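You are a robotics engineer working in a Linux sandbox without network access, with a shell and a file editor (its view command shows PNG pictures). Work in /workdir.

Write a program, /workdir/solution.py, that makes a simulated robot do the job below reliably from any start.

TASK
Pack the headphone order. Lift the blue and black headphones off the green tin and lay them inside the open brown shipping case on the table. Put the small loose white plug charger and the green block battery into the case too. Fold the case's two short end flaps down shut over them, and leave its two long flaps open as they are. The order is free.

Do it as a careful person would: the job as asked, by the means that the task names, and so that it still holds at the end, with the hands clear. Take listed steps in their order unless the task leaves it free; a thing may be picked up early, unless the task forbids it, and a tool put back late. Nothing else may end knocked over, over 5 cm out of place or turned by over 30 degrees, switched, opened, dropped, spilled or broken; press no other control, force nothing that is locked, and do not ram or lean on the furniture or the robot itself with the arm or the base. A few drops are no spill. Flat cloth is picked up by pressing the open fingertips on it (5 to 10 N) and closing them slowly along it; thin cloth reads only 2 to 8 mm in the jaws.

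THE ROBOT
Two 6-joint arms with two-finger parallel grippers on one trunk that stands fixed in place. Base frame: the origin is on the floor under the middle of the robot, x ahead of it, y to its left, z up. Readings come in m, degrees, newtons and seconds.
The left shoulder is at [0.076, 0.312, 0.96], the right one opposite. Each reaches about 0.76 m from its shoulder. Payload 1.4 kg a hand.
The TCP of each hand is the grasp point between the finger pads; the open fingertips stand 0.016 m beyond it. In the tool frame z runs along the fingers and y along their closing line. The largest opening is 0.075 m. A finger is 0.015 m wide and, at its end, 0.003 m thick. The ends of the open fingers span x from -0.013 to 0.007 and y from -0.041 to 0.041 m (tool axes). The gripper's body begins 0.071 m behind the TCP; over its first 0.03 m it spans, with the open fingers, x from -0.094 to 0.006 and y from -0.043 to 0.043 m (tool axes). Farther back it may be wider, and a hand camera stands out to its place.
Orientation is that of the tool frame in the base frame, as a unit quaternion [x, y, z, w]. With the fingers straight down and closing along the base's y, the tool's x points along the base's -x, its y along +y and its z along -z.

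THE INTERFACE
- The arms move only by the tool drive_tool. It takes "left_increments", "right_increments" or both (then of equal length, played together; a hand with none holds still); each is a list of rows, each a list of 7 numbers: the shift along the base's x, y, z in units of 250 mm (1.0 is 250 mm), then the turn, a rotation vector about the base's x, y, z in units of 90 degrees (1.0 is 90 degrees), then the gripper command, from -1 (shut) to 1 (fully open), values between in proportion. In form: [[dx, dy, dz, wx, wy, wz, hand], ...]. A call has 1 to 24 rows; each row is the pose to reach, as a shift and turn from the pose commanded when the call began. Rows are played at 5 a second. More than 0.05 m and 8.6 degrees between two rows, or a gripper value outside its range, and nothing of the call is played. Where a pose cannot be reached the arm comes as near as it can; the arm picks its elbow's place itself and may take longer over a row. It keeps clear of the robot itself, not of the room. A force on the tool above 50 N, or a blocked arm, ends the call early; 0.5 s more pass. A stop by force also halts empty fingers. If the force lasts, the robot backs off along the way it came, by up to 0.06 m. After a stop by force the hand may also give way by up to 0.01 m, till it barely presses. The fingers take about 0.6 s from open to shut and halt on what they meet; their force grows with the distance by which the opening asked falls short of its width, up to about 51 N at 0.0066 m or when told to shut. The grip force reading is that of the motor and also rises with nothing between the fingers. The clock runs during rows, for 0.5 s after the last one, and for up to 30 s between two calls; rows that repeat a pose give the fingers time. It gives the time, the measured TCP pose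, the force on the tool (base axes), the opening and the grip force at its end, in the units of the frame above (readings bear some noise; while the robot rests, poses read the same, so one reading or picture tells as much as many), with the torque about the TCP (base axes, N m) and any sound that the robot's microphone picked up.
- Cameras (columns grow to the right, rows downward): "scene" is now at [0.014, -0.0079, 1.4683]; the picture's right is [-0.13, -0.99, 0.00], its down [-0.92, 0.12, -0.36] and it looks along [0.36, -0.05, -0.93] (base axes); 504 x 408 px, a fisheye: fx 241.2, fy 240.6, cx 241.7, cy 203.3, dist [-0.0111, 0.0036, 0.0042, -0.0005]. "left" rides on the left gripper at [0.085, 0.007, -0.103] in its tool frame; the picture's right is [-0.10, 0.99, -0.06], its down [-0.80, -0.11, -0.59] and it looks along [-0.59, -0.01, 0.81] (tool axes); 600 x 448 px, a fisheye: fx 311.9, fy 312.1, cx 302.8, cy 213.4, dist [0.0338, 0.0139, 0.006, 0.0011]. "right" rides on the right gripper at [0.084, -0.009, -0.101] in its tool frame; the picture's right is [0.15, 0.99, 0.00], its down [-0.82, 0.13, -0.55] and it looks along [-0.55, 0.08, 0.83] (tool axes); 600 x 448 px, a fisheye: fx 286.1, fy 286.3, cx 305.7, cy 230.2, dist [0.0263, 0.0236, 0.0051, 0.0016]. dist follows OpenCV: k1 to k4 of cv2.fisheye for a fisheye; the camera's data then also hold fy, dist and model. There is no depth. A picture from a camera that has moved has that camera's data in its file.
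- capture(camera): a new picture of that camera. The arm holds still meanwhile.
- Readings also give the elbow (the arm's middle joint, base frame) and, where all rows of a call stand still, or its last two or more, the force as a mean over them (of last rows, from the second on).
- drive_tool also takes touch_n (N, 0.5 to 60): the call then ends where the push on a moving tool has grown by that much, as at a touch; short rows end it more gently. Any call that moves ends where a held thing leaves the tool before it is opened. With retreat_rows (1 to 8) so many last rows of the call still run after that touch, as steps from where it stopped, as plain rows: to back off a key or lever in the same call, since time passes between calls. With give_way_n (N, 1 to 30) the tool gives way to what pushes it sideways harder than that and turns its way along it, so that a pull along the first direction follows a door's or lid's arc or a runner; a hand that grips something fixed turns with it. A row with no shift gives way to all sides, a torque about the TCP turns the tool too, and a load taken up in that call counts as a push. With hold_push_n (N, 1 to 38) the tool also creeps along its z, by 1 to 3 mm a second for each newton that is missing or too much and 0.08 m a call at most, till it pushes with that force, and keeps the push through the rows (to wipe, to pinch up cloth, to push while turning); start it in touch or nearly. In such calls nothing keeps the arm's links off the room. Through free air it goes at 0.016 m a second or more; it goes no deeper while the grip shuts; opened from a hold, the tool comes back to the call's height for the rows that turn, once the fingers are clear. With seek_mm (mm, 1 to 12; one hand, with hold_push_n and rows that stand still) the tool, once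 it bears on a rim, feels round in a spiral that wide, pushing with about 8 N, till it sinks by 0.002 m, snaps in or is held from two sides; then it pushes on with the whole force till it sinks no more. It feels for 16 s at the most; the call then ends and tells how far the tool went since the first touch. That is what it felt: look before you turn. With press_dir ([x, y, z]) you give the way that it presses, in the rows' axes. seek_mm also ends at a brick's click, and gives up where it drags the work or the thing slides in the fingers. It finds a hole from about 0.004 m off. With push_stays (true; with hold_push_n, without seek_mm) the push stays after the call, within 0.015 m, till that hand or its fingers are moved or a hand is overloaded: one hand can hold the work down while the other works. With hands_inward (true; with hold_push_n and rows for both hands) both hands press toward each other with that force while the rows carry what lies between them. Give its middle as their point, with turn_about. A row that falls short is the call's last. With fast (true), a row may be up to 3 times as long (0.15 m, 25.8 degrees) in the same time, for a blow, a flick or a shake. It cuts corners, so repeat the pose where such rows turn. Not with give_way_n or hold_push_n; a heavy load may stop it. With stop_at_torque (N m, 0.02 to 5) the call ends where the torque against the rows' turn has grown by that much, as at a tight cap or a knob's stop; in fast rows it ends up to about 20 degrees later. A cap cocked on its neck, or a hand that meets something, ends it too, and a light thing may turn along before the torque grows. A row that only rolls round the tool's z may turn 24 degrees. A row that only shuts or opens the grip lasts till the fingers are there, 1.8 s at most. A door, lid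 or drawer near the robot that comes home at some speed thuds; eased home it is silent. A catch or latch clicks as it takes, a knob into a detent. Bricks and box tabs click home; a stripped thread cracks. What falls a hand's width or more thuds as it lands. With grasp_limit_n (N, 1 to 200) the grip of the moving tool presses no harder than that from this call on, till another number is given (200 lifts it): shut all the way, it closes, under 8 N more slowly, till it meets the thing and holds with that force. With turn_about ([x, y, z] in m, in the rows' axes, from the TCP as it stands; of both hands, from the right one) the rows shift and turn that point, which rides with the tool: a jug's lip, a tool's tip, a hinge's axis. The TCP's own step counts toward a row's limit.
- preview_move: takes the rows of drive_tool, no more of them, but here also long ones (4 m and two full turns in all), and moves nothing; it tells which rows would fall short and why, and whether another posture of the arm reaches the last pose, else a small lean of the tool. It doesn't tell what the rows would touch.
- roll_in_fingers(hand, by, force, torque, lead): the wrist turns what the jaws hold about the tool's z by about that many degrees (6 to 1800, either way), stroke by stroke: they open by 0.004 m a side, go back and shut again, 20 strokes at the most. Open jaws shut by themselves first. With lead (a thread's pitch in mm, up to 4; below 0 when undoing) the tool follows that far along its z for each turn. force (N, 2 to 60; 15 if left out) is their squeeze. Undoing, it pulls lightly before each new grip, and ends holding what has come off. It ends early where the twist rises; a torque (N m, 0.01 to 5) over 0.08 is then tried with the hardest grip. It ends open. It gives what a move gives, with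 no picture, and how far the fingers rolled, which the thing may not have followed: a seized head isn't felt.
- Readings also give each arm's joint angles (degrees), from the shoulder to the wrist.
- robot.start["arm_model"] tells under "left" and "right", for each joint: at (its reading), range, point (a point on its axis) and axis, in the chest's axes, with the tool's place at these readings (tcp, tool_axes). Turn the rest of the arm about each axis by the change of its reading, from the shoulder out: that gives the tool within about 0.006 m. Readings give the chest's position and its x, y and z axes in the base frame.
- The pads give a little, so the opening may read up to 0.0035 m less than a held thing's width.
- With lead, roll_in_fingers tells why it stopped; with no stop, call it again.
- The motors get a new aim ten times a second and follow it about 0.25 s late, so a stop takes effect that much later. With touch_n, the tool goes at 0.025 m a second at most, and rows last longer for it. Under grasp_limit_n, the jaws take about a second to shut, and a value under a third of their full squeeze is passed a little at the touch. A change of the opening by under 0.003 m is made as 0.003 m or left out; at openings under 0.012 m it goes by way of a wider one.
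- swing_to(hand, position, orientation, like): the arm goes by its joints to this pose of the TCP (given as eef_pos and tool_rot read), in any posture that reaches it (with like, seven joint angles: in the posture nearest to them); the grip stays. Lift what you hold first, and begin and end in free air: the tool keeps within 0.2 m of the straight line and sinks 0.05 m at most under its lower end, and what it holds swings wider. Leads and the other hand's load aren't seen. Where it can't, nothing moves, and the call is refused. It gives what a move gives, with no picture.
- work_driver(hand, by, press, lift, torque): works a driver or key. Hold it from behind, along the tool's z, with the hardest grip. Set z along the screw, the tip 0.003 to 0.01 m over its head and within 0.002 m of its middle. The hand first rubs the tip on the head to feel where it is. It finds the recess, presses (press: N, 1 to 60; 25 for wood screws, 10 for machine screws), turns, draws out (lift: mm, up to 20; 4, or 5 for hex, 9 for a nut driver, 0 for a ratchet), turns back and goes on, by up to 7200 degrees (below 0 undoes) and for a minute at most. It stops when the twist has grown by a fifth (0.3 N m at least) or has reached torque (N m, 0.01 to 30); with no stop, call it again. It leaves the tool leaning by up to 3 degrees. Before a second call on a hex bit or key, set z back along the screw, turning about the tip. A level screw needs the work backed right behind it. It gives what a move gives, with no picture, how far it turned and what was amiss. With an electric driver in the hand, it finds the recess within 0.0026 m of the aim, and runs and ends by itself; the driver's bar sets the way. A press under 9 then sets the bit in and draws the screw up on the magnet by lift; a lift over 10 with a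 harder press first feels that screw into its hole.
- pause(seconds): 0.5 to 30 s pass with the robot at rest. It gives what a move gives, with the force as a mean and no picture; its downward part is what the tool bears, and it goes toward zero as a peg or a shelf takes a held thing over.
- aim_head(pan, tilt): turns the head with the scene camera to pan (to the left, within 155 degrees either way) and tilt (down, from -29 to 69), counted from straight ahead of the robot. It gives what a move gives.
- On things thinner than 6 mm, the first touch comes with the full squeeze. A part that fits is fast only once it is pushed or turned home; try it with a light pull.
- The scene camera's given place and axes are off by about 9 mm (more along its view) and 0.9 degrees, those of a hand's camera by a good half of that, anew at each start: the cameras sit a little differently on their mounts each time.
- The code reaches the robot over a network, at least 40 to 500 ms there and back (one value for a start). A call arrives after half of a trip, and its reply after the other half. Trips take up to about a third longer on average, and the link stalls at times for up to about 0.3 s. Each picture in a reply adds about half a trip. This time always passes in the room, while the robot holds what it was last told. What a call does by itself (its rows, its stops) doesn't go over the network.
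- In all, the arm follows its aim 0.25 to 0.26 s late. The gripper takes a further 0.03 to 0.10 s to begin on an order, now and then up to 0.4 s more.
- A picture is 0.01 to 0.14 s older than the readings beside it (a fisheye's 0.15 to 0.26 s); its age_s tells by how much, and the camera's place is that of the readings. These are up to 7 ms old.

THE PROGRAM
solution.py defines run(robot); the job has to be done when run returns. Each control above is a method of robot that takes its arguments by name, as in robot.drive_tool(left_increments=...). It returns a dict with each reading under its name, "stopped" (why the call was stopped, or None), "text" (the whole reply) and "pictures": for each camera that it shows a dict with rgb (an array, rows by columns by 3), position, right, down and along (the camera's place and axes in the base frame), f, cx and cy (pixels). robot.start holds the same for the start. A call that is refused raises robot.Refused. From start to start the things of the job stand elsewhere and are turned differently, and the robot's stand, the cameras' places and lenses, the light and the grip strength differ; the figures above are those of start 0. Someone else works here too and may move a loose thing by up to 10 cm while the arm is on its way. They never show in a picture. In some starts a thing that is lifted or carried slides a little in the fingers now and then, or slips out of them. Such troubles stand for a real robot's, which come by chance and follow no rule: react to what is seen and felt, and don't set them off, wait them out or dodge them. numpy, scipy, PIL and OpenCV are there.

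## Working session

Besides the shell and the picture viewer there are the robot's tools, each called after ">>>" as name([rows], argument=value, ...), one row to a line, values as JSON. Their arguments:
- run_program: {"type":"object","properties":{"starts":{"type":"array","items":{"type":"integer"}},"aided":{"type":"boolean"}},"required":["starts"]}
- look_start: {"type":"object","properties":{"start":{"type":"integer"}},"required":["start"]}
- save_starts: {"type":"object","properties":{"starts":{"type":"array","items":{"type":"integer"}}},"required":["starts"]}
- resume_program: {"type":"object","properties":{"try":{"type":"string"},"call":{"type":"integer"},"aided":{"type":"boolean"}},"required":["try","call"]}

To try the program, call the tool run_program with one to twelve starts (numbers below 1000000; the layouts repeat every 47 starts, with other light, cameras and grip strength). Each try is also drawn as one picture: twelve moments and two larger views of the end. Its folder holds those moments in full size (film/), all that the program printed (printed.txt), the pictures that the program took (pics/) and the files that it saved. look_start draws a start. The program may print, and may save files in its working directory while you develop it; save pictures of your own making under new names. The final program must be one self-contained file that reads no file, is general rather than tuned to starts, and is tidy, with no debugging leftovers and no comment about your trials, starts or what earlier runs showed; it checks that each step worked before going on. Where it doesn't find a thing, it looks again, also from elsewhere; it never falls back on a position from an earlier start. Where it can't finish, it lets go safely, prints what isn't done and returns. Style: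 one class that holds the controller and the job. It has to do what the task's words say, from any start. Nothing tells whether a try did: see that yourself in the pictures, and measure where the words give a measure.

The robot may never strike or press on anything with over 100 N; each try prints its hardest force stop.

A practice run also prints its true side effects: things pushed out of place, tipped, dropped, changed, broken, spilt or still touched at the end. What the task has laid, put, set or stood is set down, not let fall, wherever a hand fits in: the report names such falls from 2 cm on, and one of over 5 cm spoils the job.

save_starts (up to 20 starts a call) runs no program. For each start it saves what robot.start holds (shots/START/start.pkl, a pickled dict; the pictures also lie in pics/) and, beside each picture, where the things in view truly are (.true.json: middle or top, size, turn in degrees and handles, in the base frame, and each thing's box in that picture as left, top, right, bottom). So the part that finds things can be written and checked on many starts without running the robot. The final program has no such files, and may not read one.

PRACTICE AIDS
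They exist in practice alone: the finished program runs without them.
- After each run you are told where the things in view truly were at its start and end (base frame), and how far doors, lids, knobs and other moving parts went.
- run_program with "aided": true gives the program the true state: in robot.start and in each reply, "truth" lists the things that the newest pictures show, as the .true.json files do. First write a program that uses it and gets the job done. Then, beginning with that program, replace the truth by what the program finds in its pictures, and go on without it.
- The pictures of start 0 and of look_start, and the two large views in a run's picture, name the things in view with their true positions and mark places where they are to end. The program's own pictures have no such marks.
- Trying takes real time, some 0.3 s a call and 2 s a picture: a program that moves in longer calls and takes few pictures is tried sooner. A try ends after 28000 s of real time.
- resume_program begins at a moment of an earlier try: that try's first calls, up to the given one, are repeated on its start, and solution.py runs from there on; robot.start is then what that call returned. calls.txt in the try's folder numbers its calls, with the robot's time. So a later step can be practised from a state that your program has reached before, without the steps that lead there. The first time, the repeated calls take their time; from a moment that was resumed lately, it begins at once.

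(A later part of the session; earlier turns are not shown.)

```bash
cd /workdir && cat src/l_job.py; cat src/dev.py
```

```text
    # ------------------------------------------------------------ sliding the case
    def surroundings(self, case):
        return self.obstacles(case) + self.tin + [table_box(case.table + 0.03)]

    def best_tow(self, case, goal, bend=None):
        plans = [Rec(cost=np.inf)]
        for hand in HANDS:
            for index in (0, 2):
                if case.flaps[index].angle > BENT - 0.4 and bend in (None, index):
                    plan = plan_tow(self.base(hand), case, index, goal, self.surroundings(case), bend == index)
                    plans.append(Rec(**vars(plan), hand=hand, index=index))
        return min(plans, key=lambda plan: plan.cost)

    def tow(self, goal, bend=None):
        """Takes the case by a short flap and slides it to a goal; a flap given as bend is turned in on the way."""
        plan = self.best_tow(self.case, goal, bend)
        if plan.cost > 4:
            raise Setback("no hand can take the case by its flap")
        hand = plan.hand
        self.use(hand, TOW_OPENING)
        self.follow(hand, self.approach(hand, plan.way[0], 0.05), SLOW)
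        self.set_grip(hand, 0.0, 25)
        try:
            self.arrive(hand, plan.way)
            self.move_case(with_flap(slid(self.case, goal), plan.index, plan.angle))
            self.follow(hand, [self.posture(hand)], CREEP)
        finally:
            self.set_grip(hand, TOW_OPENING)
            self.check_case(touched=True)

    def bring_within_reach(self, cost_at, **choice):
        """Slides the case to where a step costs clearly less; tells whether there is such a place."""
        outside = [box for thing in self.things.values() if not within(self.case, thing.middle) for box in thing.boxes]
        boxes = outside + self.tin + TRUNK + keep_out(self.table)
        goals = tow_goals(self.case, self.home, self.table, boxes, **choice)
        costs = [cost_at(slid(self.case, goal)) + 6 * remoteness(goal - self.case.v[:4]) for goal in goals]
        wanted = min(cost_at(self.case) - 0.5, WORKABLE)
        for k in np.argsort(costs)[:4]:
            if costs[k] < wanted and self.best_tow(self.case, goals[k]).cost < 3:
                self.tow(goals[k])
                return True
        return False

    def return_case(self):
        """Slides the case back to its place; a case that lags behind the hand is aimed beyond it."""
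        for slack, beyond in ((0.015, 0), (0.02, 0.6), (0.025, 0.9)):
            miss = self.home - self.case.v[:4]
            if remoteness(miss) > slack:
                self.tow(self.home + miss * min(beyond, 0.03 / remoteness(miss)))
        if remoteness(self.home - self.case.v[:4]) > 0.035:
            raise Setback("the case is not back in its place")

    # ------------------------------------------------------------ packing
    def round_about(self, thing, case):
        """The boxes that a hand with a thing keeps clear of, and those that it may come close to."""
        return case_boxes(case) + self.obstacles(case, thing.name), self.tin + [table_box(case.table - 0.005)]

    def transfer(self, hand, thing, grip, across, case, kept_free=(), hold=None):
        boxes, grounds = self.round_about(thing, case)
        kept_free = [box for other in kept_free for box in carried(other, self.case, case).boxes]
        plan = plan_transfer(self.base(hand), thing, grip, across, case, boxes, grounds, kept_free, hold)
        return Rec(**vars(plan), hand=hand)

    def best_transfer(self, name, case, kept_free=()):
        thing = self.things[name]
        plans = [self.transfer(hand, thing, grip, grip.across + half_turn, case, kept_free)
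                 for hand in HANDS if norm(thing.middle - TURRET[hand]) < 0.82
                 for grip in thing.grips for half_turn in (0, np.pi)]
        return min(plans, key=lambda plan: plan.cost, default=Rec(cost=np.inf))

    def room_for_headphones(self, name):
        """The headphones as they are to lie in the case, if they are to go in after this thing."""
        if name == "headphones" or "headphones" not in self.things or self.is_packed("headphones"):
            return []
        plan = self.best_transfer("headphones", self.case)
        return [plan.laid] if plan.cost < HOPELESS else []

    def is_packed(self, name):
        return name in self.things and within(self.case, self.things[name].middle)

    def plan_packing(self, name):
        """A plan to pack a thing; the case is first slid into reach, or back out of the arm's way, if need be."""
        def cost_at(case):
            return self.best_transfer(name, case, kept_free).cost

        def out_of_the_way(case):
            return clearance(self.base(unhindered.hand), unhindered.take, unhindered.wide, case_boxes(case)) > 0.012

        kept_free = self.room_for_headphones(name)
        plan = self.best_transfer(name, self.case, kept_free)
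        if plan.cost > 5:
            if not self.bring_within_reach(cost_at) and plan.cost > WORKABLE:
                unhindered = self.best_transfer(name, make_case(np.r_[self.case.v[:6], np.zeros(6)]))
                if unhindered.cost < WORKABLE and self.bring_within_reach(cost_at, farther=0.12, suits=out_of_the_way):
                    self.locate(name)
            plan = self.best_transfer(name, self.case, self.room_for_headphones(name))
        if plan.cost > WORKABLE:
            raise Setback(f"the {name} cannot be got at")
        return plan

    def last_look(self, plan):
        """How far the place to grip lies from where it was found, across the sight of the hand just before it."""
        thing, view = plan.thing, classify(self.photograph(plan.hand), self.case)
        seen = fit_thing(thing.name, [view], self.case, thing.stance, thing.u, np.array([0.02, 0.02, 0.008, 0.35, 0.03]))
        shift, sight = min((grip.point - plan.grip.point for grip in seen.grips), key=norm), unit(plan.grip.point - view.p)
        shift -= (shift @ sight) * sight
        if seen.quality > 0.45 and norm(shift) < 0.018:
            return shift * [1, 1, 0.5]
        if shown(view, plan.grip.point, 0.02) < 0.3 or any(norm(thing.middle - p) < 0.01 for p in self.doubted):
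            return np.zeros(3)
        self.doubted.append(thing.middle)
        raise Setback(f"the {thing.name} cannot be seen where expected")

    def seize(self, plan):
        hand, name = plan.hand, plan.thing.name
        self.use(hand, plan.wide)
        p, R, _ = forward(self.base(hand), self.approach(hand, plan.take, 0.065))
        way = reach_toward(self.base(hand), p + self.last_look(plan), R)
        self.arrive(hand, way, name in BLOCKS)
        self.held, plan.take = plan, way[-1]
        del self.things[name]
        self.set_grip(hand, 0.0, GRIP_FORCE[name])
        if not self.holds():
            self.missed.append(plan.thing.middle)
            raise Setback(f"the fingers missed the {name}")

    def take(self, plan):
        """Lifts a thing; a block that could only be gripped askew is first slid to a better place."""
        if plan.thing.name in BLOCKS and norm(plan.hold[1:3]) > 0.36:
            shift = plan_shift(self.base(plan.hand), plan, self.table, *self.round_about(plan.thing, self.case))
            if shift.cost < plan.cost + 0.5:
                self.seize(plan)
                self.arrive(plan.hand, shift.way, to_rest=True)
                self.let_go(shift.laid)
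                plan = self.plan_packing(self.locate(plan.thing.name).name)
        self.seize(plan)
        self.follow(plan.hand, self.way_out(plan.hand, plan.take), SLOW)
        self.check_hold()

    def holds(self):
        return self.opening(self.held.hand) > 0.008

    def check_hold(self):
        if not self.holds():
            raise Setback(f"the {self.held.thing.name} is not in the fingers")

    def let_go(self, thing):
        """Frees what is held, which then lies as this thing."""
        hand = self.held.hand
        self.set_grip(hand, max(self.opening(hand), self.held.grip.width) + RELEASE)
        self.things[thing.name], self.last_places[thing.name] = thing, thing.middle
        self.located.discard(thing.name)
        self.held, self.views = None, []
        self.back_off(hand)

    def set_down(self, posture, thing):
        self.arrive(self.held.hand, self.approach(self.held.hand, posture, 0.035), thing.name in BLOCKS)
        self.check_hold()
        self.let_go(thing)

    def pack(self, name):
        if self.held:
            held = self.held
            plan = self.transfer(held.hand, held.thing, held.grip, held.across, self.case,
                                 self.room_for_headphones(name), held.hold)
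            if plan.cost < 8:
                held.lay, held.laid = plan.lay, plan.laid
            else:
                self.put_back()
        if not self.held and name not in self.located:
            self.locate(name)
        if not self.held and not self.is_packed(name):
            self.take(self.plan_packing(name))
        if self.held:
            self.set_down(self.held.lay, self.held.laid)
            if not within(self.case, self.locate(name).middle):
                raise Setback(f"the {name} is not in the case")

    def put_back(self):
        if self.held:
            self.set_down(self.held.take, self.held.thing)

    # ------------------------------------------------------------ folding
    def best_stroke(self, case, index):
        boxes = self.surroundings(case) + case_boxes(case, index)
        plans = [Rec(**vars(plan_stroke(self.base(hand), case, index, boxes)), hand=hand) for hand in HANDS]
        return min(plans, key=lambda plan: plan.cost)

    def is_last(self, index):
        """Whether no other flap is left to slide the case by."""
        return self.case.flaps[2 - index].angle < BENT

    def stroke(self, index):
        """Pushes a flap with the shut fingers, as far as they can follow it; tells whether the case slid instead."""
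        plan = self.best_stroke(self.case, index)
        if plan.cost > 1.8 and not self.is_last(index):
            self.bring_within_reach(lambda case: self.best_stroke(case, index).cost)
            plan = self.best_stroke(self.case, index)
        if plan.cost > HOPELESS:
            raise Setback("a flap is out of reach")
        hand, done, slides = plan.hand, 0, False
        self.use(hand, 0.0)
        self.follow(hand, self.approach(hand, plan.way[0], 0.035), SLOW)
        try:
            while done < len(plan.way) - 1 and not slides:
                self.follow(hand, plan.way[done + 1:done + 4], SLOW if done + 4 < len(plan.way) else CREEP)
                done = min(done + 3, len(plan.way) - 1)
                self.case = with_flap(self.case, index, max(plan.angles[done], SHUT))
                slides = plan.angles[done] > BENT - 0.6 and self.case_has_moved()
            self.follow(hand, plan.way[done::-1][:3 + 2 * slides], SLOW)
            self.case = with_flap(self.case, index, max(plan.angles[max(done - 3 * slides, 1)], SHUT))
        finally:
            self.check_case(touched=True)
        return slides

    def bend(self, index):
        """Grips a flap that is too stiff to be pushed over, and turns it in till a push bears down on it."""
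        if self.best_tow(self.case, self.home, index).cost < 2:
            return self.tow(self.home, index)
        if not self.is_last(index):
            self.bring_within_reach(lambda case: self.best_tow(case, case.v[:4], index).cost)
        self.tow(self.case.v[:4], index)

    def fold(self, index):
        for strokes in range(7):
            if self.case.flaps[index].angle < SHUT + 0.03 + 0.015 * strokes:
                return
            if strokes and self.is_last(index) and self.case.flaps[index].angle > BENT - 0.4:
                self.attempt(self.return_case, tries=1)
            if self.stroke(index) and self.case.flaps[index].angle > BENT:
                self.bend(index)
        raise Setback("a flap does not shut")

    # ------------------------------------------------------------ the job
    def recover(self):
        """Gets the arms clear after a setback, and looks at the case anew."""
        self.state = self.robot.pause(seconds=1.0)
        for hand in HANDS:
            if self.strain(hand) > 0.03:
                self.follow(hand, [self.posture(hand)], SLOW)
        if self.held:
            self.set_grip(self.held.hand, 0.0, GRIP_FORCE[self.held.thing.name])
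            if not self.holds():
                below = self.read_pose(self.held.hand)[0]
                self.last_places[self.held.thing.name], self.held = np.r_[below[:2], self.case.table + 0.02], None
        self.views, self.located = [], set()
        if self.home is not None:
            if not self.held or self.case_has_moved():
                self.check_case()
        elif self.case:
            for hand in HANDS:
                self.park(hand)

    def attempt(self, step, *arguments, tries=5):
        """Whether a step worked within some tries."""
        for k in range(tries):
            try:
                if k:
                    self.recover()
                step(*arguments)
                return True
            except (Setback, ValueError) as setback:
                print(f"Setback: {setback}.")
        return False

    def work(self):
        """Does the job; gives what is not done."""
        if not self.attempt(self.survey, tries=2):
            return ["finding the case", "packing", "folding the flaps"]
        for name in GRIP_FORCE:
            self.attempt(self.locate, name, tries=1)
        undone = []
        for name in GRIP_FORCE:
            if not self.attempt(self.pack, name, tries=6):
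                undone.append(f"packing the {name}")
                if not self.attempt(self.put_back, tries=2):
                    return undone + [f"setting the {name} down", "all that follows"]
        if undone:
            self.attempt(self.return_case, tries=2)
            return undone + ["folding the flaps"]
        near, far = sorted((0, 2), key=lambda index: norm(self.case.flaps[index].hinge))
        steps = {"folding the far flap": (self.fold, far), "sliding the case back": (self.return_case,),
                 "folding the near flap": (self.fold, near)}
        undone = [label for label, step in steps.items() if not self.attempt(*step, tries=3)]
        return undone + ["leaving the case in its place"] * bool(remoteness(self.home - self.case.v[:4]) > 0.05)

    def run(self):
        undone = self.work()
        if self.case and not all([self.attempt(self.park, hand, tries=2) for hand in HANDS]):
            undone.append("getting the hands clear")
        print("Not done: " + ", ".join(undone) + "." if undone else "The order is packed and the end flaps are shut.")


def run(robot):
    Packer(robot).run()


import pickle, time, traceback
np.set_printoptions(precision=3,suppress=True,linewidth=200,legacy='1.25')
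def true_case(T):
    c=T['empty shipping case']; L,W,H=c['size']; yaw=np.radians(c['yaw']); ang=np.radians([40,45,40,45.]); ys=[]
    for k,t in T.items():
        if 'flap' in k:
            o=np.cross(t['axis'],UP); a=np.arctan2(o[1],o[0]); i=int(round((a-yaw)/(np.pi/2))); ang[i%4]=np.radians(t['now']); ys.append(a-i*np.pi/2)
    return make_case([*c['centre'][:2],c['foot_top_z'][0],np.mean(ys+[yaw]),L-0.004,W-0.004,H,0.49*W,*ang])
def true_things(T):
    o={}
    if 'headphones' in T:
        t=T['headphones']; s=t['size'][1]/0.168; o['headphones']=make_headphones([*t['centre'][:2],t['centre'][2]-0.0325*s,np.radians(t['yaw']+90),s])
    if 'plug charger' in T:
        t=T['plug charger']; L,W,H=t['size']; y=np.radians(t['yaw']); c=np.array(t['centre'])-heading(y)*0.15*L
        o['charger']=make_block('charger',[*c[:2],t['foot_top_z'][0],y,0.7*L,W,H])
    if 'block battery' in T:
        t=T['block battery']; o['battery']=make_block('battery',[*t['centre'][:2],t['foot_top_z'][0],np.radians(t['yaw']),*t['size']])
    return o
class Spy:
    """Wraps the robot: logs calls and keeps the truth."""
    def __init__(s,robot):
        s.r=robot; s.start=robot.start; s.Refused=robot.Refused; s.T={}; s.log=open('log.txt','w'); s.n=0; s.note(robot.start)
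    def say(s,*a): print(*a,file=s.log,flush=True)
    def note(s,r):
        t=r.get('truth')
        if t:
            for x in (t['things'] if isinstance(t,dict) else t): s.T[x['name']]=x
    def __getattr__(s,name):
        def call(**kw):
            r=getattr(s.r,name)(**kw); s.n+=1; s.note(r)
            if name=='drive_tool':
                h='left' if 'left_increments' in kw else 'right'
                extra=[l for l in r['text'].split('\n') if not l.startswith(('left_','right_','chest','head pan','t:')) and 'allow a turn' not in l]
                s.say('   #%d'%s.n,h,len(kw[h+'_increments']),'t',r['t'],r[h+'_eef_pos'],'F',r[h+'_contact_force'],'open',r[h+'_opening'],r[h+'_grasp_force'],r['stopped'] or '',extra or '')
            elif name=='capture': s.say('   #%d'%s.n,'capture',kw['camera'])
            return r
        return call
def brief(x):
    if isinstance(x,Rec): return '{'+' '.join(f'{k}={brief(getattr(x,k))}' for k in ('name','hand','index','cost','taken','u','v','quality','stance','close','camera') if hasattr(x,k))+'}'
    if isinstance(x,np.ndarray): return str(x) if x.size<=40 and x.ndim==1 else f'<{x.shape}>'
    if isinstance(x,float): return '%.3f'%x
    if isinstance(x,(list,tuple)): return '('+', '.join(brief(y) for y in x)+')' if len(x)<5 else f'<{len(x)}>'
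    return str(x)
def traced(cls,skip=('strain','read_pose','opening','base','posture','read_joints','viewpoint','look_from','play','obstacles','airspace','mount_of','surroundings','follow','use','park','load','room','past_fingers','transfer','holds','check_hold','is_packed','way_out','back_off','move_case','attempt','refit_case','is_last')):
    def wrap(name,f):
        def g(self,*a,**k):
            say=self.robot.say; t0=time.process_time(); say('>',name,*map(brief,a))
            try: r=f(self,*a,**k)
            except Setback as e: say('!',name,e); raise
            if name=='photograph':
                self.robot.views.append({k:v for k,v in vars(r).items() if k in('lens','rgb','p','R','camera','read','q')}|{'free':r.free.astype(np.uint8),'cast':np.log((r.rgb[0,0]+4.0)/r.colour[0,0]),'case':self.case and self.case.v,'n':self.robot.n,'T':dict(self.robot.T),'cal':dict(self.calibration)})
            elif r is not None: say('<',name,brief(r),'%.1fs'%(time.process_time()-t0))
            return r
        return g
    for name,f in list(vars(cls).items()):
        if callable(f) and not name.startswith('_') and name not in skip: setattr(cls,name,wrap(name,f))
def case_error(case,tc):
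    d=case.v-tc.v; fl=round(d[3]/np.pi)%2; d[3]=(d[3]+np.pi/2)%np.pi-np.pi/2; d[8:]=np.roll(case.v[8:],2*fl)-tc.v[8:]
    return (d[:3]*1000).round(),np.degrees(d[3]).round(1),(d[4:8]*1000).round(),np.degrees(d[8:]).round()

def run(robot):
    global find_thing, fit_thing
    r=Spy(robot); r.views=[]; traced(Packer); s=Packer(r); ft=find_thing; fi=fit_thing
    def find_thing(*a):
        t=ft(*a); r.say('  found',brief(t)); return t
    def fit_thing(*a):
        t=fi(*a)
        if a[5][3]<1: r.say('  last look',brief(t))
        return t
    global plan_shift; ps=plan_shift
    def plan_shift(*a):
        t=ps(*a); r.say('  shift',brief(t)); return t
    J=[]; pl=s.play; sg=s.set_grip; fo=s.follow; goal={}
    def play(hand,joints,**k):
        a=(s.aim[hand],s.read_joints(hand))
        try: pl(hand,joints,**k)
        finally: J.append((r.n,hand,*a,np.array(joints),s.read_joints(hand),s.state[hand+'_contact_force'],s.held and s.held.thing.name))
    def follow(hand,way,speed):
        goal[hand]=way[-1]; fo(hand,way,speed)
        r.say('      off',(np.subtract(*forward(TURRET[hand],[s.posture(hand),way[-1]])[0])*1000).round())
    s.play,s.follow=play,follow
    try: s.run()
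    except Exception: print(traceback.format_exc())
    import resource; r.say('cpu',time.process_time(),'MB',resource.getrusage(resource.RUSAGE_SELF).ru_maxrss/1024)
    pickle.dump(J,open('joints.pkl','wb')); pickle.dump(r.views,open('views.pkl','wb'))
```

```bash
cd /workdir && sed -n 48,112p src/c_case.py; cat src/d_shapes.py src/e_plan.py src/g_table.py
```

```text
    return np.median(np.log(pixels / pixels[:, 1:2]), 0)


def develop(view, cast):
    """Adds the white-balanced picture and its colour classes to a view."""
    view.colour = ((view.rgb + 4.0) / np.exp(cast)).astype(np.float32)
    view.grey = view.colour.mean(2)
    logs = np.log(cv2.GaussianBlur(view.colour, (0, 0), 1.0))
    view.red, view.blue = logs[..., 0] - logs[..., 1], logs[..., 2] - logs[..., 1]
    view.brown = ramp(view.red - view.blue, 0.10, 0.24) * ramp(view.red, 0.01, 0.07) * ramp(view.red, 0.7, 0.5)


def solve(residuals, x, scale, rounds=2):
    """Gauss-Newton steps; residuals(x) gives robustly weighted and plain residuals, in deviations."""
    x = np.array(x, float)
    for _ in range(rounds):
        robust, plain = residuals(x)
        weight = np.r_[1 / np.sqrt(1 + (robust / 0.6) ** 2), np.ones(len(plain))]
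        r = np.r_[robust, plain]
        J = np.column_stack([np.concatenate(residuals(x + d)) - r for d in np.diag(scale) * 1e-3]) * 1e3
        J *= weight[:, None]
        x -= scale * np.linalg.solve(J.T @ J + 1e-3 * np.eye(len(x)), J.T @ (r * weight))
    return x


def edge_frames(view, points, directions):
    """Pixels of edge points, with the edge's tangent and normal in the picture."""
    pixels = project(view, points)
    tangent = unit(project(view, points + 0.001 * directions) - pixels)
    return pixels, tangent, tangent[..., ::-1] * [1, -1]


def profiles(image, pixels, tangent, normal, offsets, width=2.0):
    """Picture values across edges, averaged over a short way along them."""
    line = pixels[:, None] + offsets[:, None] * normal[:, None]
    return sum(sample(image, line + t * width * tangent[:, None]) for t in (-1, -0.5, 0, 0.5, 1)) / 5


def peaks(score, offsets):
    """Place (to a part of a step) and height of each row's highest value."""
    best = score[:, 1:-1].argmax(1) + 1
    a, b, c = (score[np.arange(len(score)), best + k] for k in (-1, 0, 1))
    part = np.clip((a - c) / np.minimum(2 * (a - 2 * b + c), -1e-9), -0.5, 0.5)
    return offsets[best] + part * (offsets[1] - offsets[0]), b


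TIP_OUTLINE = np.array([[-0.030, 0.0375, -0.014], [-0.006, 0.0375, 0.016], [0.004, 0.0375, 0.016],
                        [0.004, 0.0405, 0.016], [0.004, 0.0485, -0.012]])
TIP_POINTS = np.array([[0.004, 0.039, 0.016], [0.004, -0.039, 0.016]])


def find_fingertips(mount, pictures):
    """Pixels of the two open fingertips, from the mean of a hand camera's pictures."""
    mean = cv2.GaussianBlur(np.mean([np.log(p.mean(2) + 10) for p in pictures], 0).astype(np.float32), (0, 0), 0.8)
    shifts = np.stack(np.meshgrid(np.arange(-30, 31.0), np.arange(-30, 31.0)), -1).reshape(-1, 1, 2)
    t = np.linspace(0.05, 0.95, 10)[:, None, None]
    tips = []
    for side, tip in zip((1, -1), TIP_POINTS):
        outline = TIP_OUTLINE * [1, side, 1]
        span = np.diff(outline, axis=0)
        pixels, _, normal = edge_frames(mount, outline[:-1] + t * span, unit(span))
        pixels, normal = pixels.reshape(-1, 2) + shifts, 1.5 * side * normal.reshape(-1, 2)
        score = np.tanh(3 * (sample(mean, pixels + normal) - sample(mean, pixels - normal))).mean(1)
        tips.append(project(mount, tip) + shifts[score.argmax(), 0])
    return np.array(tips)


# ---------------------------------------------------------------- the things to be packed
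# Headphones of size 1 lying on a level: x points to the band, z is the height over the level.
CUP, CUP_HALF, CUP_TOE = np.array([-0.046, 0.0585, 0.034]), np.array([0.037, 0.015, 0.0335]), 0.05
BAND = np.array([[-0.008, 0.069, 0.028], [0.014, 0.069, 0.024], [0.036, 0.062, 0.021],
                 [0.055, 0.048, 0.018], [0.069, 0.027, 0.015], [0.075, 0.0, 0.014]])
TIN_HALF = np.array([0.066, 0.066, 0.0252])
MIRROR = np.array([1, -1, 1])
PRONGS = np.array([0.0095, 0.0115, 0.002])


def make_headphones(v):
    """Headphones from (x, y, level, yaw, size), with their boxes, balls and places to grip."""
    foot, yaw, size, axes = np.array(v[:3]), v[3], v[4], yaw_matrix(v[3])
    thing = Rec(name="headphones", v=np.array(v), middle=foot + UP * 0.03 * size, radius=0.09 * size,
                boxes=[], grips=[])
    ring = heading(np.arange(8) * np.pi / 4)[:, [0, 2, 1]] * (CUP_HALF - CUP_HALF[1])
    half = np.vstack([np.c_[CUP + ring, np.full(8, CUP_HALF[1])], np.c_[BAND, np.linspace(0.008, 0.013, 6)]])
    balls = np.vstack([half, half[:-1] * [1, -1, 1, 1]]) * size
    thing.balls = np.c_[foot + balls[:, :3] @ axes.T, balls[:, 3]]
    for side in (1, -1):
        cup, band = (foot + size * (part * [1, side, 1]) @ axes.T for part in (CUP, BAND[[0, 2, 4]]))
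        thing.boxes.append((cup, yaw_matrix(yaw + side * CUP_TOE), size * CUP_HALF * [0.92, 1, 0.95]))
        for a, b in zip(band, band[1:]):
            along = yaw_matrix(np.arctan2(b[1] - a[1], b[0] - a[0]))
            thing.boxes.append(((a + b) / 2, along, (norm(b - a) / 2, 0.005, 0.012)))
        thing.grips.append(Rec(point=cup + size * (0.004 * axes[:, 0] + 0.002 * UP), width=0.031 * size,
                               across=yaw + side * CUP_TOE + np.pi / 2, slide=0.010, rise=0.010, cost=0))
    thing.boxes.append((foot + size * axes @ BAND[-1], axes, size * np.array([0.007, 0.027, 0.014])))
    return thing


def make_block(name, v):
    """The battery, or the charger with its prongs ahead, from (x, y, level, yaw, length, width, height)."""
    axes, half = yaw_matrix(v[3]), np.array(v[4:7]) / 2
    middle, point = (np.array(v[:3]) + UP * height for height in (half[2], max(0.018, 1.2 * half[2])))
    boxes, balls = [(middle, axes, half)], CORNERS * (half - 0.004)
    grips = [Rec(point=point, width=v[4 + k], across=v[3] + k * np.pi / 2, slide=0.2 * half[1 - k], rise=0.005, cost=0)
             for k in (0, 1)]
    if name == "charger":
        prongs, diagonal = np.array([half[0] + PRONGS[0], 0, 0]), np.arctan2(half[1], half[0])
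        boxes.append((middle + axes @ prongs, axes, PRONGS))
        balls = np.vstack([balls, prongs + CORNERS[4::2] * (PRONGS - 0.002)])
        grips[:1] = [Rec(point=point, width=1.9 * norm(half[:2]), across=v[3] + side * diagonal, slide=0.003,
                         rise=0.005, cost=6) for side in (1, -1)]
    return Rec(name=name, v=np.array(v), middle=middle, radius=norm(half), boxes=boxes, grips=grips,
               balls=np.c_[middle + balls @ axes.T, np.full(len(balls), 0.004)])


def make_thing(name, v):
    return make_headphones(v) if name == "headphones" else make_block(name, v)


def carried(thing, case, moved):
    """A thing as it lies after the case has been moved."""
    if not within(case, thing.middle):
        return thing
    foot = moved.foot + moved.axes @ case.axes.T @ (thing.v[:3] - case.foot)
    return make_thing(thing.name, np.r_[foot, thing.v[3] + moved.yaw - case.yaw, thing.v[4:]])


def tin_box(headphones):
    half = TIN_HALF * headphones.v[4]
    return headphones.v[:3] - UP * half[2], yaw_matrix(headphones.v[3]), half


# ---------------------------------------------------------------- planning grips and places
FLOOR = 0.005
RELEASE = 0.016
WORKABLE, HOPELESS = 12.0, 100.0


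def tool_down(across, tilt):
    """Axes of a tool that closes along a heading and points down, but for a tilt about that line."""
    y, level = heading(across + 0 * tilt), heading(across + np.pi / 2 + 0 * tilt)
    z = np.sin(tilt)[..., None] * level - np.cos(tilt)[..., None] * UP
    return np.stack([np.cross(y, z), y, z], -1)


def tool_toward(base, points, u):
    """Tool axes from a pitch, yaw and roll in the upright plane through the arm's base and each point."""
    bearing = np.arctan2(points[..., 1] - base[1], points[..., 0] - base[0]) + 0 * u[..., 0]
    return forward(base, np.concatenate([bearing[..., None], 0 * u[..., :2], u], -1))[1]


def crowding(gap, wanted):
    """A cost that is 0 from the wanted gap on, 1 at a little under half of it and 10 at no gap."""
    short = np.maximum(1 - gap / wanted, 0)
    return 10 * np.minimum(short ** 4, short)


def pose_arm(base, p, R, opening):
    """Joints for tool poses and their cost in reach; for those nearly in reach also the arm's balls."""
    q, room = inverse(base, p, R)
    cost = np.where(room < 0, 8 - 40 * room, 0.4 * np.exp(-np.abs(room) / 0.08))
    near = room > -0.4
    cost[~near] += HOPELESS
    middles, radii = arm_balls(base, q[near], opening)
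    middles += (p[near] - forward(base, q[near])[0])[:, None]
    return q, cost, near, middles, radii


def posture_cost(base, p, R, opening, boxes, grounds):
    """Joints for tool poses, and a cost for reach, for crowding the boxes and for touching the grounds."""
    q, cost, near, middles, radii = pose_arm(base, p, R, opening)
    over = box_distance(middles, grounds) - radii
    cost[near] += (crowding((box_distance(middles, boxes) - radii).min(-1), 0.028)
                   + crowding(over[:, :FINGERS].min(-1) + 0.003, 0.012) + crowding(over[:, FINGERS:].min(-1), 0.02))
    return q, cost


def varied_best(u, cost, low, high, count):
    """Indices of the best samples, no two of them alike."""
    order = np.argsort(cost)
    cells = np.floor((u[order] - low) / (high - low) * 9) @ 20.0 ** np.arange(u.shape[1])
    return order[np.sort(np.unique(cells, return_index=True)[1])[:count]]


def evolve(cost_of, u, low, high, rounds=8, count=600):
    """The best of a set of samples after some rounds of varying the better ones."""
    rng, cost = np.random.default_rng(1), cost_of(u)
    for k in range(rounds):
        if k > 1 and cost.min() > HOPELESS:
            break
        keep = varied_best(u, cost, low, high, 6 * (rounds - k))
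        noise = rng.normal(0, 0.15 * 0.75 ** k, (count, len(low))) * (rng.random((count, len(low))) < 0.5)
        varied = np.clip(u[rng.choice(keep, count)] + noise * (high - low), low, high)
        u, cost = np.vstack([u[keep], varied]), np.r_[cost[keep], cost_of(varied)]
    return u[cost.argmin()], cost.min()


def plan_transfer(base, thing, grip, across, case, boxes, grounds, kept_free, hold=None):
    """The best pose to take a thing by a grip together with the best pose to lay it in the case.

    A sample holds the tool's tilt, lean and swivel at the thing, its slide and rise on the thing,
    the thing's place in the case, its turn and lean there, and how far it is to pivot between the pads.
    Of a thing that is already in the hand, the first five are given as hold.
    """
    wide, narrow = min(grip.width + 0.044, FULL_OPENING), grip.width + RELEASE
    along = heading(across + np.pi / 2)
    stiff = {"charger": 1.0, "battery": 2.0, "headphones": 6.0}[thing.name]
    high = np.r_[1.3, 0.45, 0.6, grip.slide, grip.rise, case.size[:2] / 2 - 0.8 * thing.radius, 4.0, 0.8, 0.7]
    high[[1, 2, 8]] /= stiff ** 0.4
    high[2] /= 1 + grip.cost / 3

    def taking(u):
        u = u[:, :5] if hold is None else np.tile(hold, (len(u), 1))
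        true = tool_down(across, u[:, 0])
        p = grip.point + u[:, 3:4] * along + u[:, 4:5] * UP
        R = turn(u[:, 2:3] * UP) @ turn(u[:, 1:2] * along) @ true
        q, cost = posture_cost(base, p, R, wide, boxes, grounds + thing.boxes)
        return q, p, true, (hold is None) * (cost + grip.cost + (u / high[:5]) ** 2 @ [0.3, 1.2, 1.2, 0.4, 0.4])

    def laying(u, p, true):
        Q, pivot = turn(u[:, 7:8] * UP) @ turn(u[:, 8:9] * along), turn(u[:, 9:] * heading(across))
        load = (thing.balls[:, :3] - p[:, None]) @ np.swapaxes(Q, 1, 2)
        middle, unpivoted = (np.einsum("nij,nj->ni", axes, thing.middle - p) for axes in (Q, Q @ pivot))
        tcp = case.foot + u[:, 5:7] @ case.axes.T[:2] - middle
        tcp[:, 2] = case.table + FLOOR - (load[..., 2] - thing.balls[:, 3]).min(1)
        q, cost = posture_cost(base, tcp, Q @ pivot @ true, narrow, boxes, [table_box(case.table + FLOOR - 0.007)])
        near = cost < HOPELESS
        gap = (box_distance(tcp[near, None] + load[near], boxes + kept_free) - thing.balls[:, 3]).min(1)
        cost[near] += crowding(gap, 0.028)
        fall = tcp[:, 2] + np.maximum(middle, unpivoted)[:, 2] - case.table - FLOOR - (thing.middle[2] - thing.v[2])
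        cost += (fall / 0.01) ** 2 + 0.4 * stiff * np.tanh(u[:, 8] / 0.4) ** 2 + 1.5 * stiff ** 0.5 * u[:, 9] ** 2
        return q, tcp + middle, cost

    def total(u):
        _, p, true, cost = taking(u)
        return cost + laying(u, p, true)[2]

    rng = np.random.default_rng(0)
    u = rng.uniform(-1, 1, (5000, 10)) * high
    u[:, [1, 2, 8, 9]] *= rng.random((len(u), 1)) ** 0.5
    cost = taking(u[:1500])[3]
    if cost.min() > 40:
        return Rec(cost=np.inf, taken=np.inf)
    u[:, :5] = u[rng.choice(np.argsort(cost)[:max((cost < cost.min() + 3).sum(), 20)], len(u)), :5]
    best, cost = evolve(total, u, -high, high)
    take, p, true, taken = taking(best[None])
    lay, middle, _ = laying(best[None], p, true)
    laid = np.r_[middle[0, :2], case.table + FLOOR, thing.v[3] + best[7], thing.v[4:]]
    load = np.c_[(thing.balls[:, :3] - p[0]) @ true[0], thing.balls[:, 3]]
    return Rec(cost=cost, taken=taken[0], u=best, thing=thing, grip=grip, across=across, hold=best[:5] if hold is None else hold,
               take=take[0], lay=lay[0], wide=wide, load=load, laid=make_thing(thing.name, laid))


def plan_shift(base, plan, table, boxes, grounds):
    """Postures that slide a block, gripped askew, along the table to where it can be gripped squarely.

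    A sample holds the block's shift and turn, and the tool's tilt for the next grip.
    """
    def sliding(u):
        shift, rise = u[:, :3] * [1, 1, 0], plan.grip.rise * UP
        steps = [posture_cost(base, p + part * shift, turn(part * u[:, 2:3] * UP) @ R, plan.wide, boxes, grounds)
                 for part in (0.25, 0.5, 0.75, 1)]
        square = tool_down(plan.across + u[:, 2], u[:, 3])
        cost = posture_cost(base, plan.grip.point + shift + rise, square, plan.wide + 0.02, boxes, grounds)[1]
        cost += crowding(box_distance(thing.middle + shift, boxes) - thing.radius, 0.03)
        cost += crowding(over_table(table, thing.middle + shift), 0.08) + 3 * norm(shift)
        return [q[0] for q, _ in steps], cost + 0.3 * np.max([c for _, c in steps], 0)

    thing, (p, R, _) = plan.thing, forward(base, plan.take)
    limit = np.array([0.07, 0.07, 0.9, 1.0])
    u, cost = evolve(lambda x: sliding(x)[1], np.random.default_rng(0).uniform(-limit, limit, (2000, 4)), -limit, limit)
    laid = make_thing(thing.name, np.r_[thing.v[:4] + [u[0], u[1], 0, u[2]], thing.v[4:]])
    return Rec(way=sliding(u[None])[0], cost=cost, laid=laid, u=u)


# ---------------------------------------------------------------- finding the table
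def turned_grid(middle, yaw, ahead, left):
    """Level points at all pairs of offsets from a middle, ahead along a heading and to its left."""
    return middle + ahead[:, None, None] * heading(yaw) + left[None, :, None] * heading(yaw + np.pi / 2)


def find_table(views, case):
    """The bright table top under the case: its heading and its front right corner."""
    step = 0.005
    ahead, left = np.arange(-0.42, 0.85, step), np.arange(-0.65, 0.9, step)
    layers = [np.dstack([np.log(v.grey), past_boxes(v, case_boxes(case) + TRUNK[:1], 2)]) for v in views]

    def outline(yaw):
        grid, edges = turned_grid(case.foot, yaw, ahead, left), 0
        for view, layer in zip(views, layers):
            light, seen = cv2.split(sample(layer, project(view, grid)))
            light = cv2.blur(cv2.morphologyEx(light, cv2.MORPH_CLOSE, disc(4)), (3, 3))
            edges += np.tanh(np.array(np.gradient(light)) / 0.08) * cv2.erode(np.uint8(seen > 0.9), disc(2))
        front = edges[0, :, ::-1].cumsum(1)[:, ::-1]
        score = front + edges[1, ::-1].cumsum(0)[::-1] - front[ahead > 0.45].min(0)
        score = score[ahead < -0.08][:, left < -0.1]
        row, col = np.unravel_index(score.argmax(), score.shape)
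        return Rec(score=score[row, col] * step, yaw=yaw, axes=yaw_matrix(yaw), corner=grid[row, col])

    rough = max(map(outline, np.radians(np.arange(-58, 59, 2))), key=lambda table: table.score)
    return max(map(outline, rough.yaw + np.radians([-0.7, 0, 0.7])), key=lambda table: table.score)


def over_table(table, points):
    """How far points lie within the table's front and right edges."""
    return ((points - table.corner) @ table.axes)[..., :2].min(-1)


def keep_out(table):
    """Boxes round the rack beside the table and round the tall things at the table's back."""
    return [(table.corner + table.axes @ [0.92, -0.60, 0], table.axes, (0.5, 0.5, 1.5)),
            (table.corner + table.axes @ [1.16, 0.5, 0], table.axes, (0.5, 1.5, 0.5))]
```

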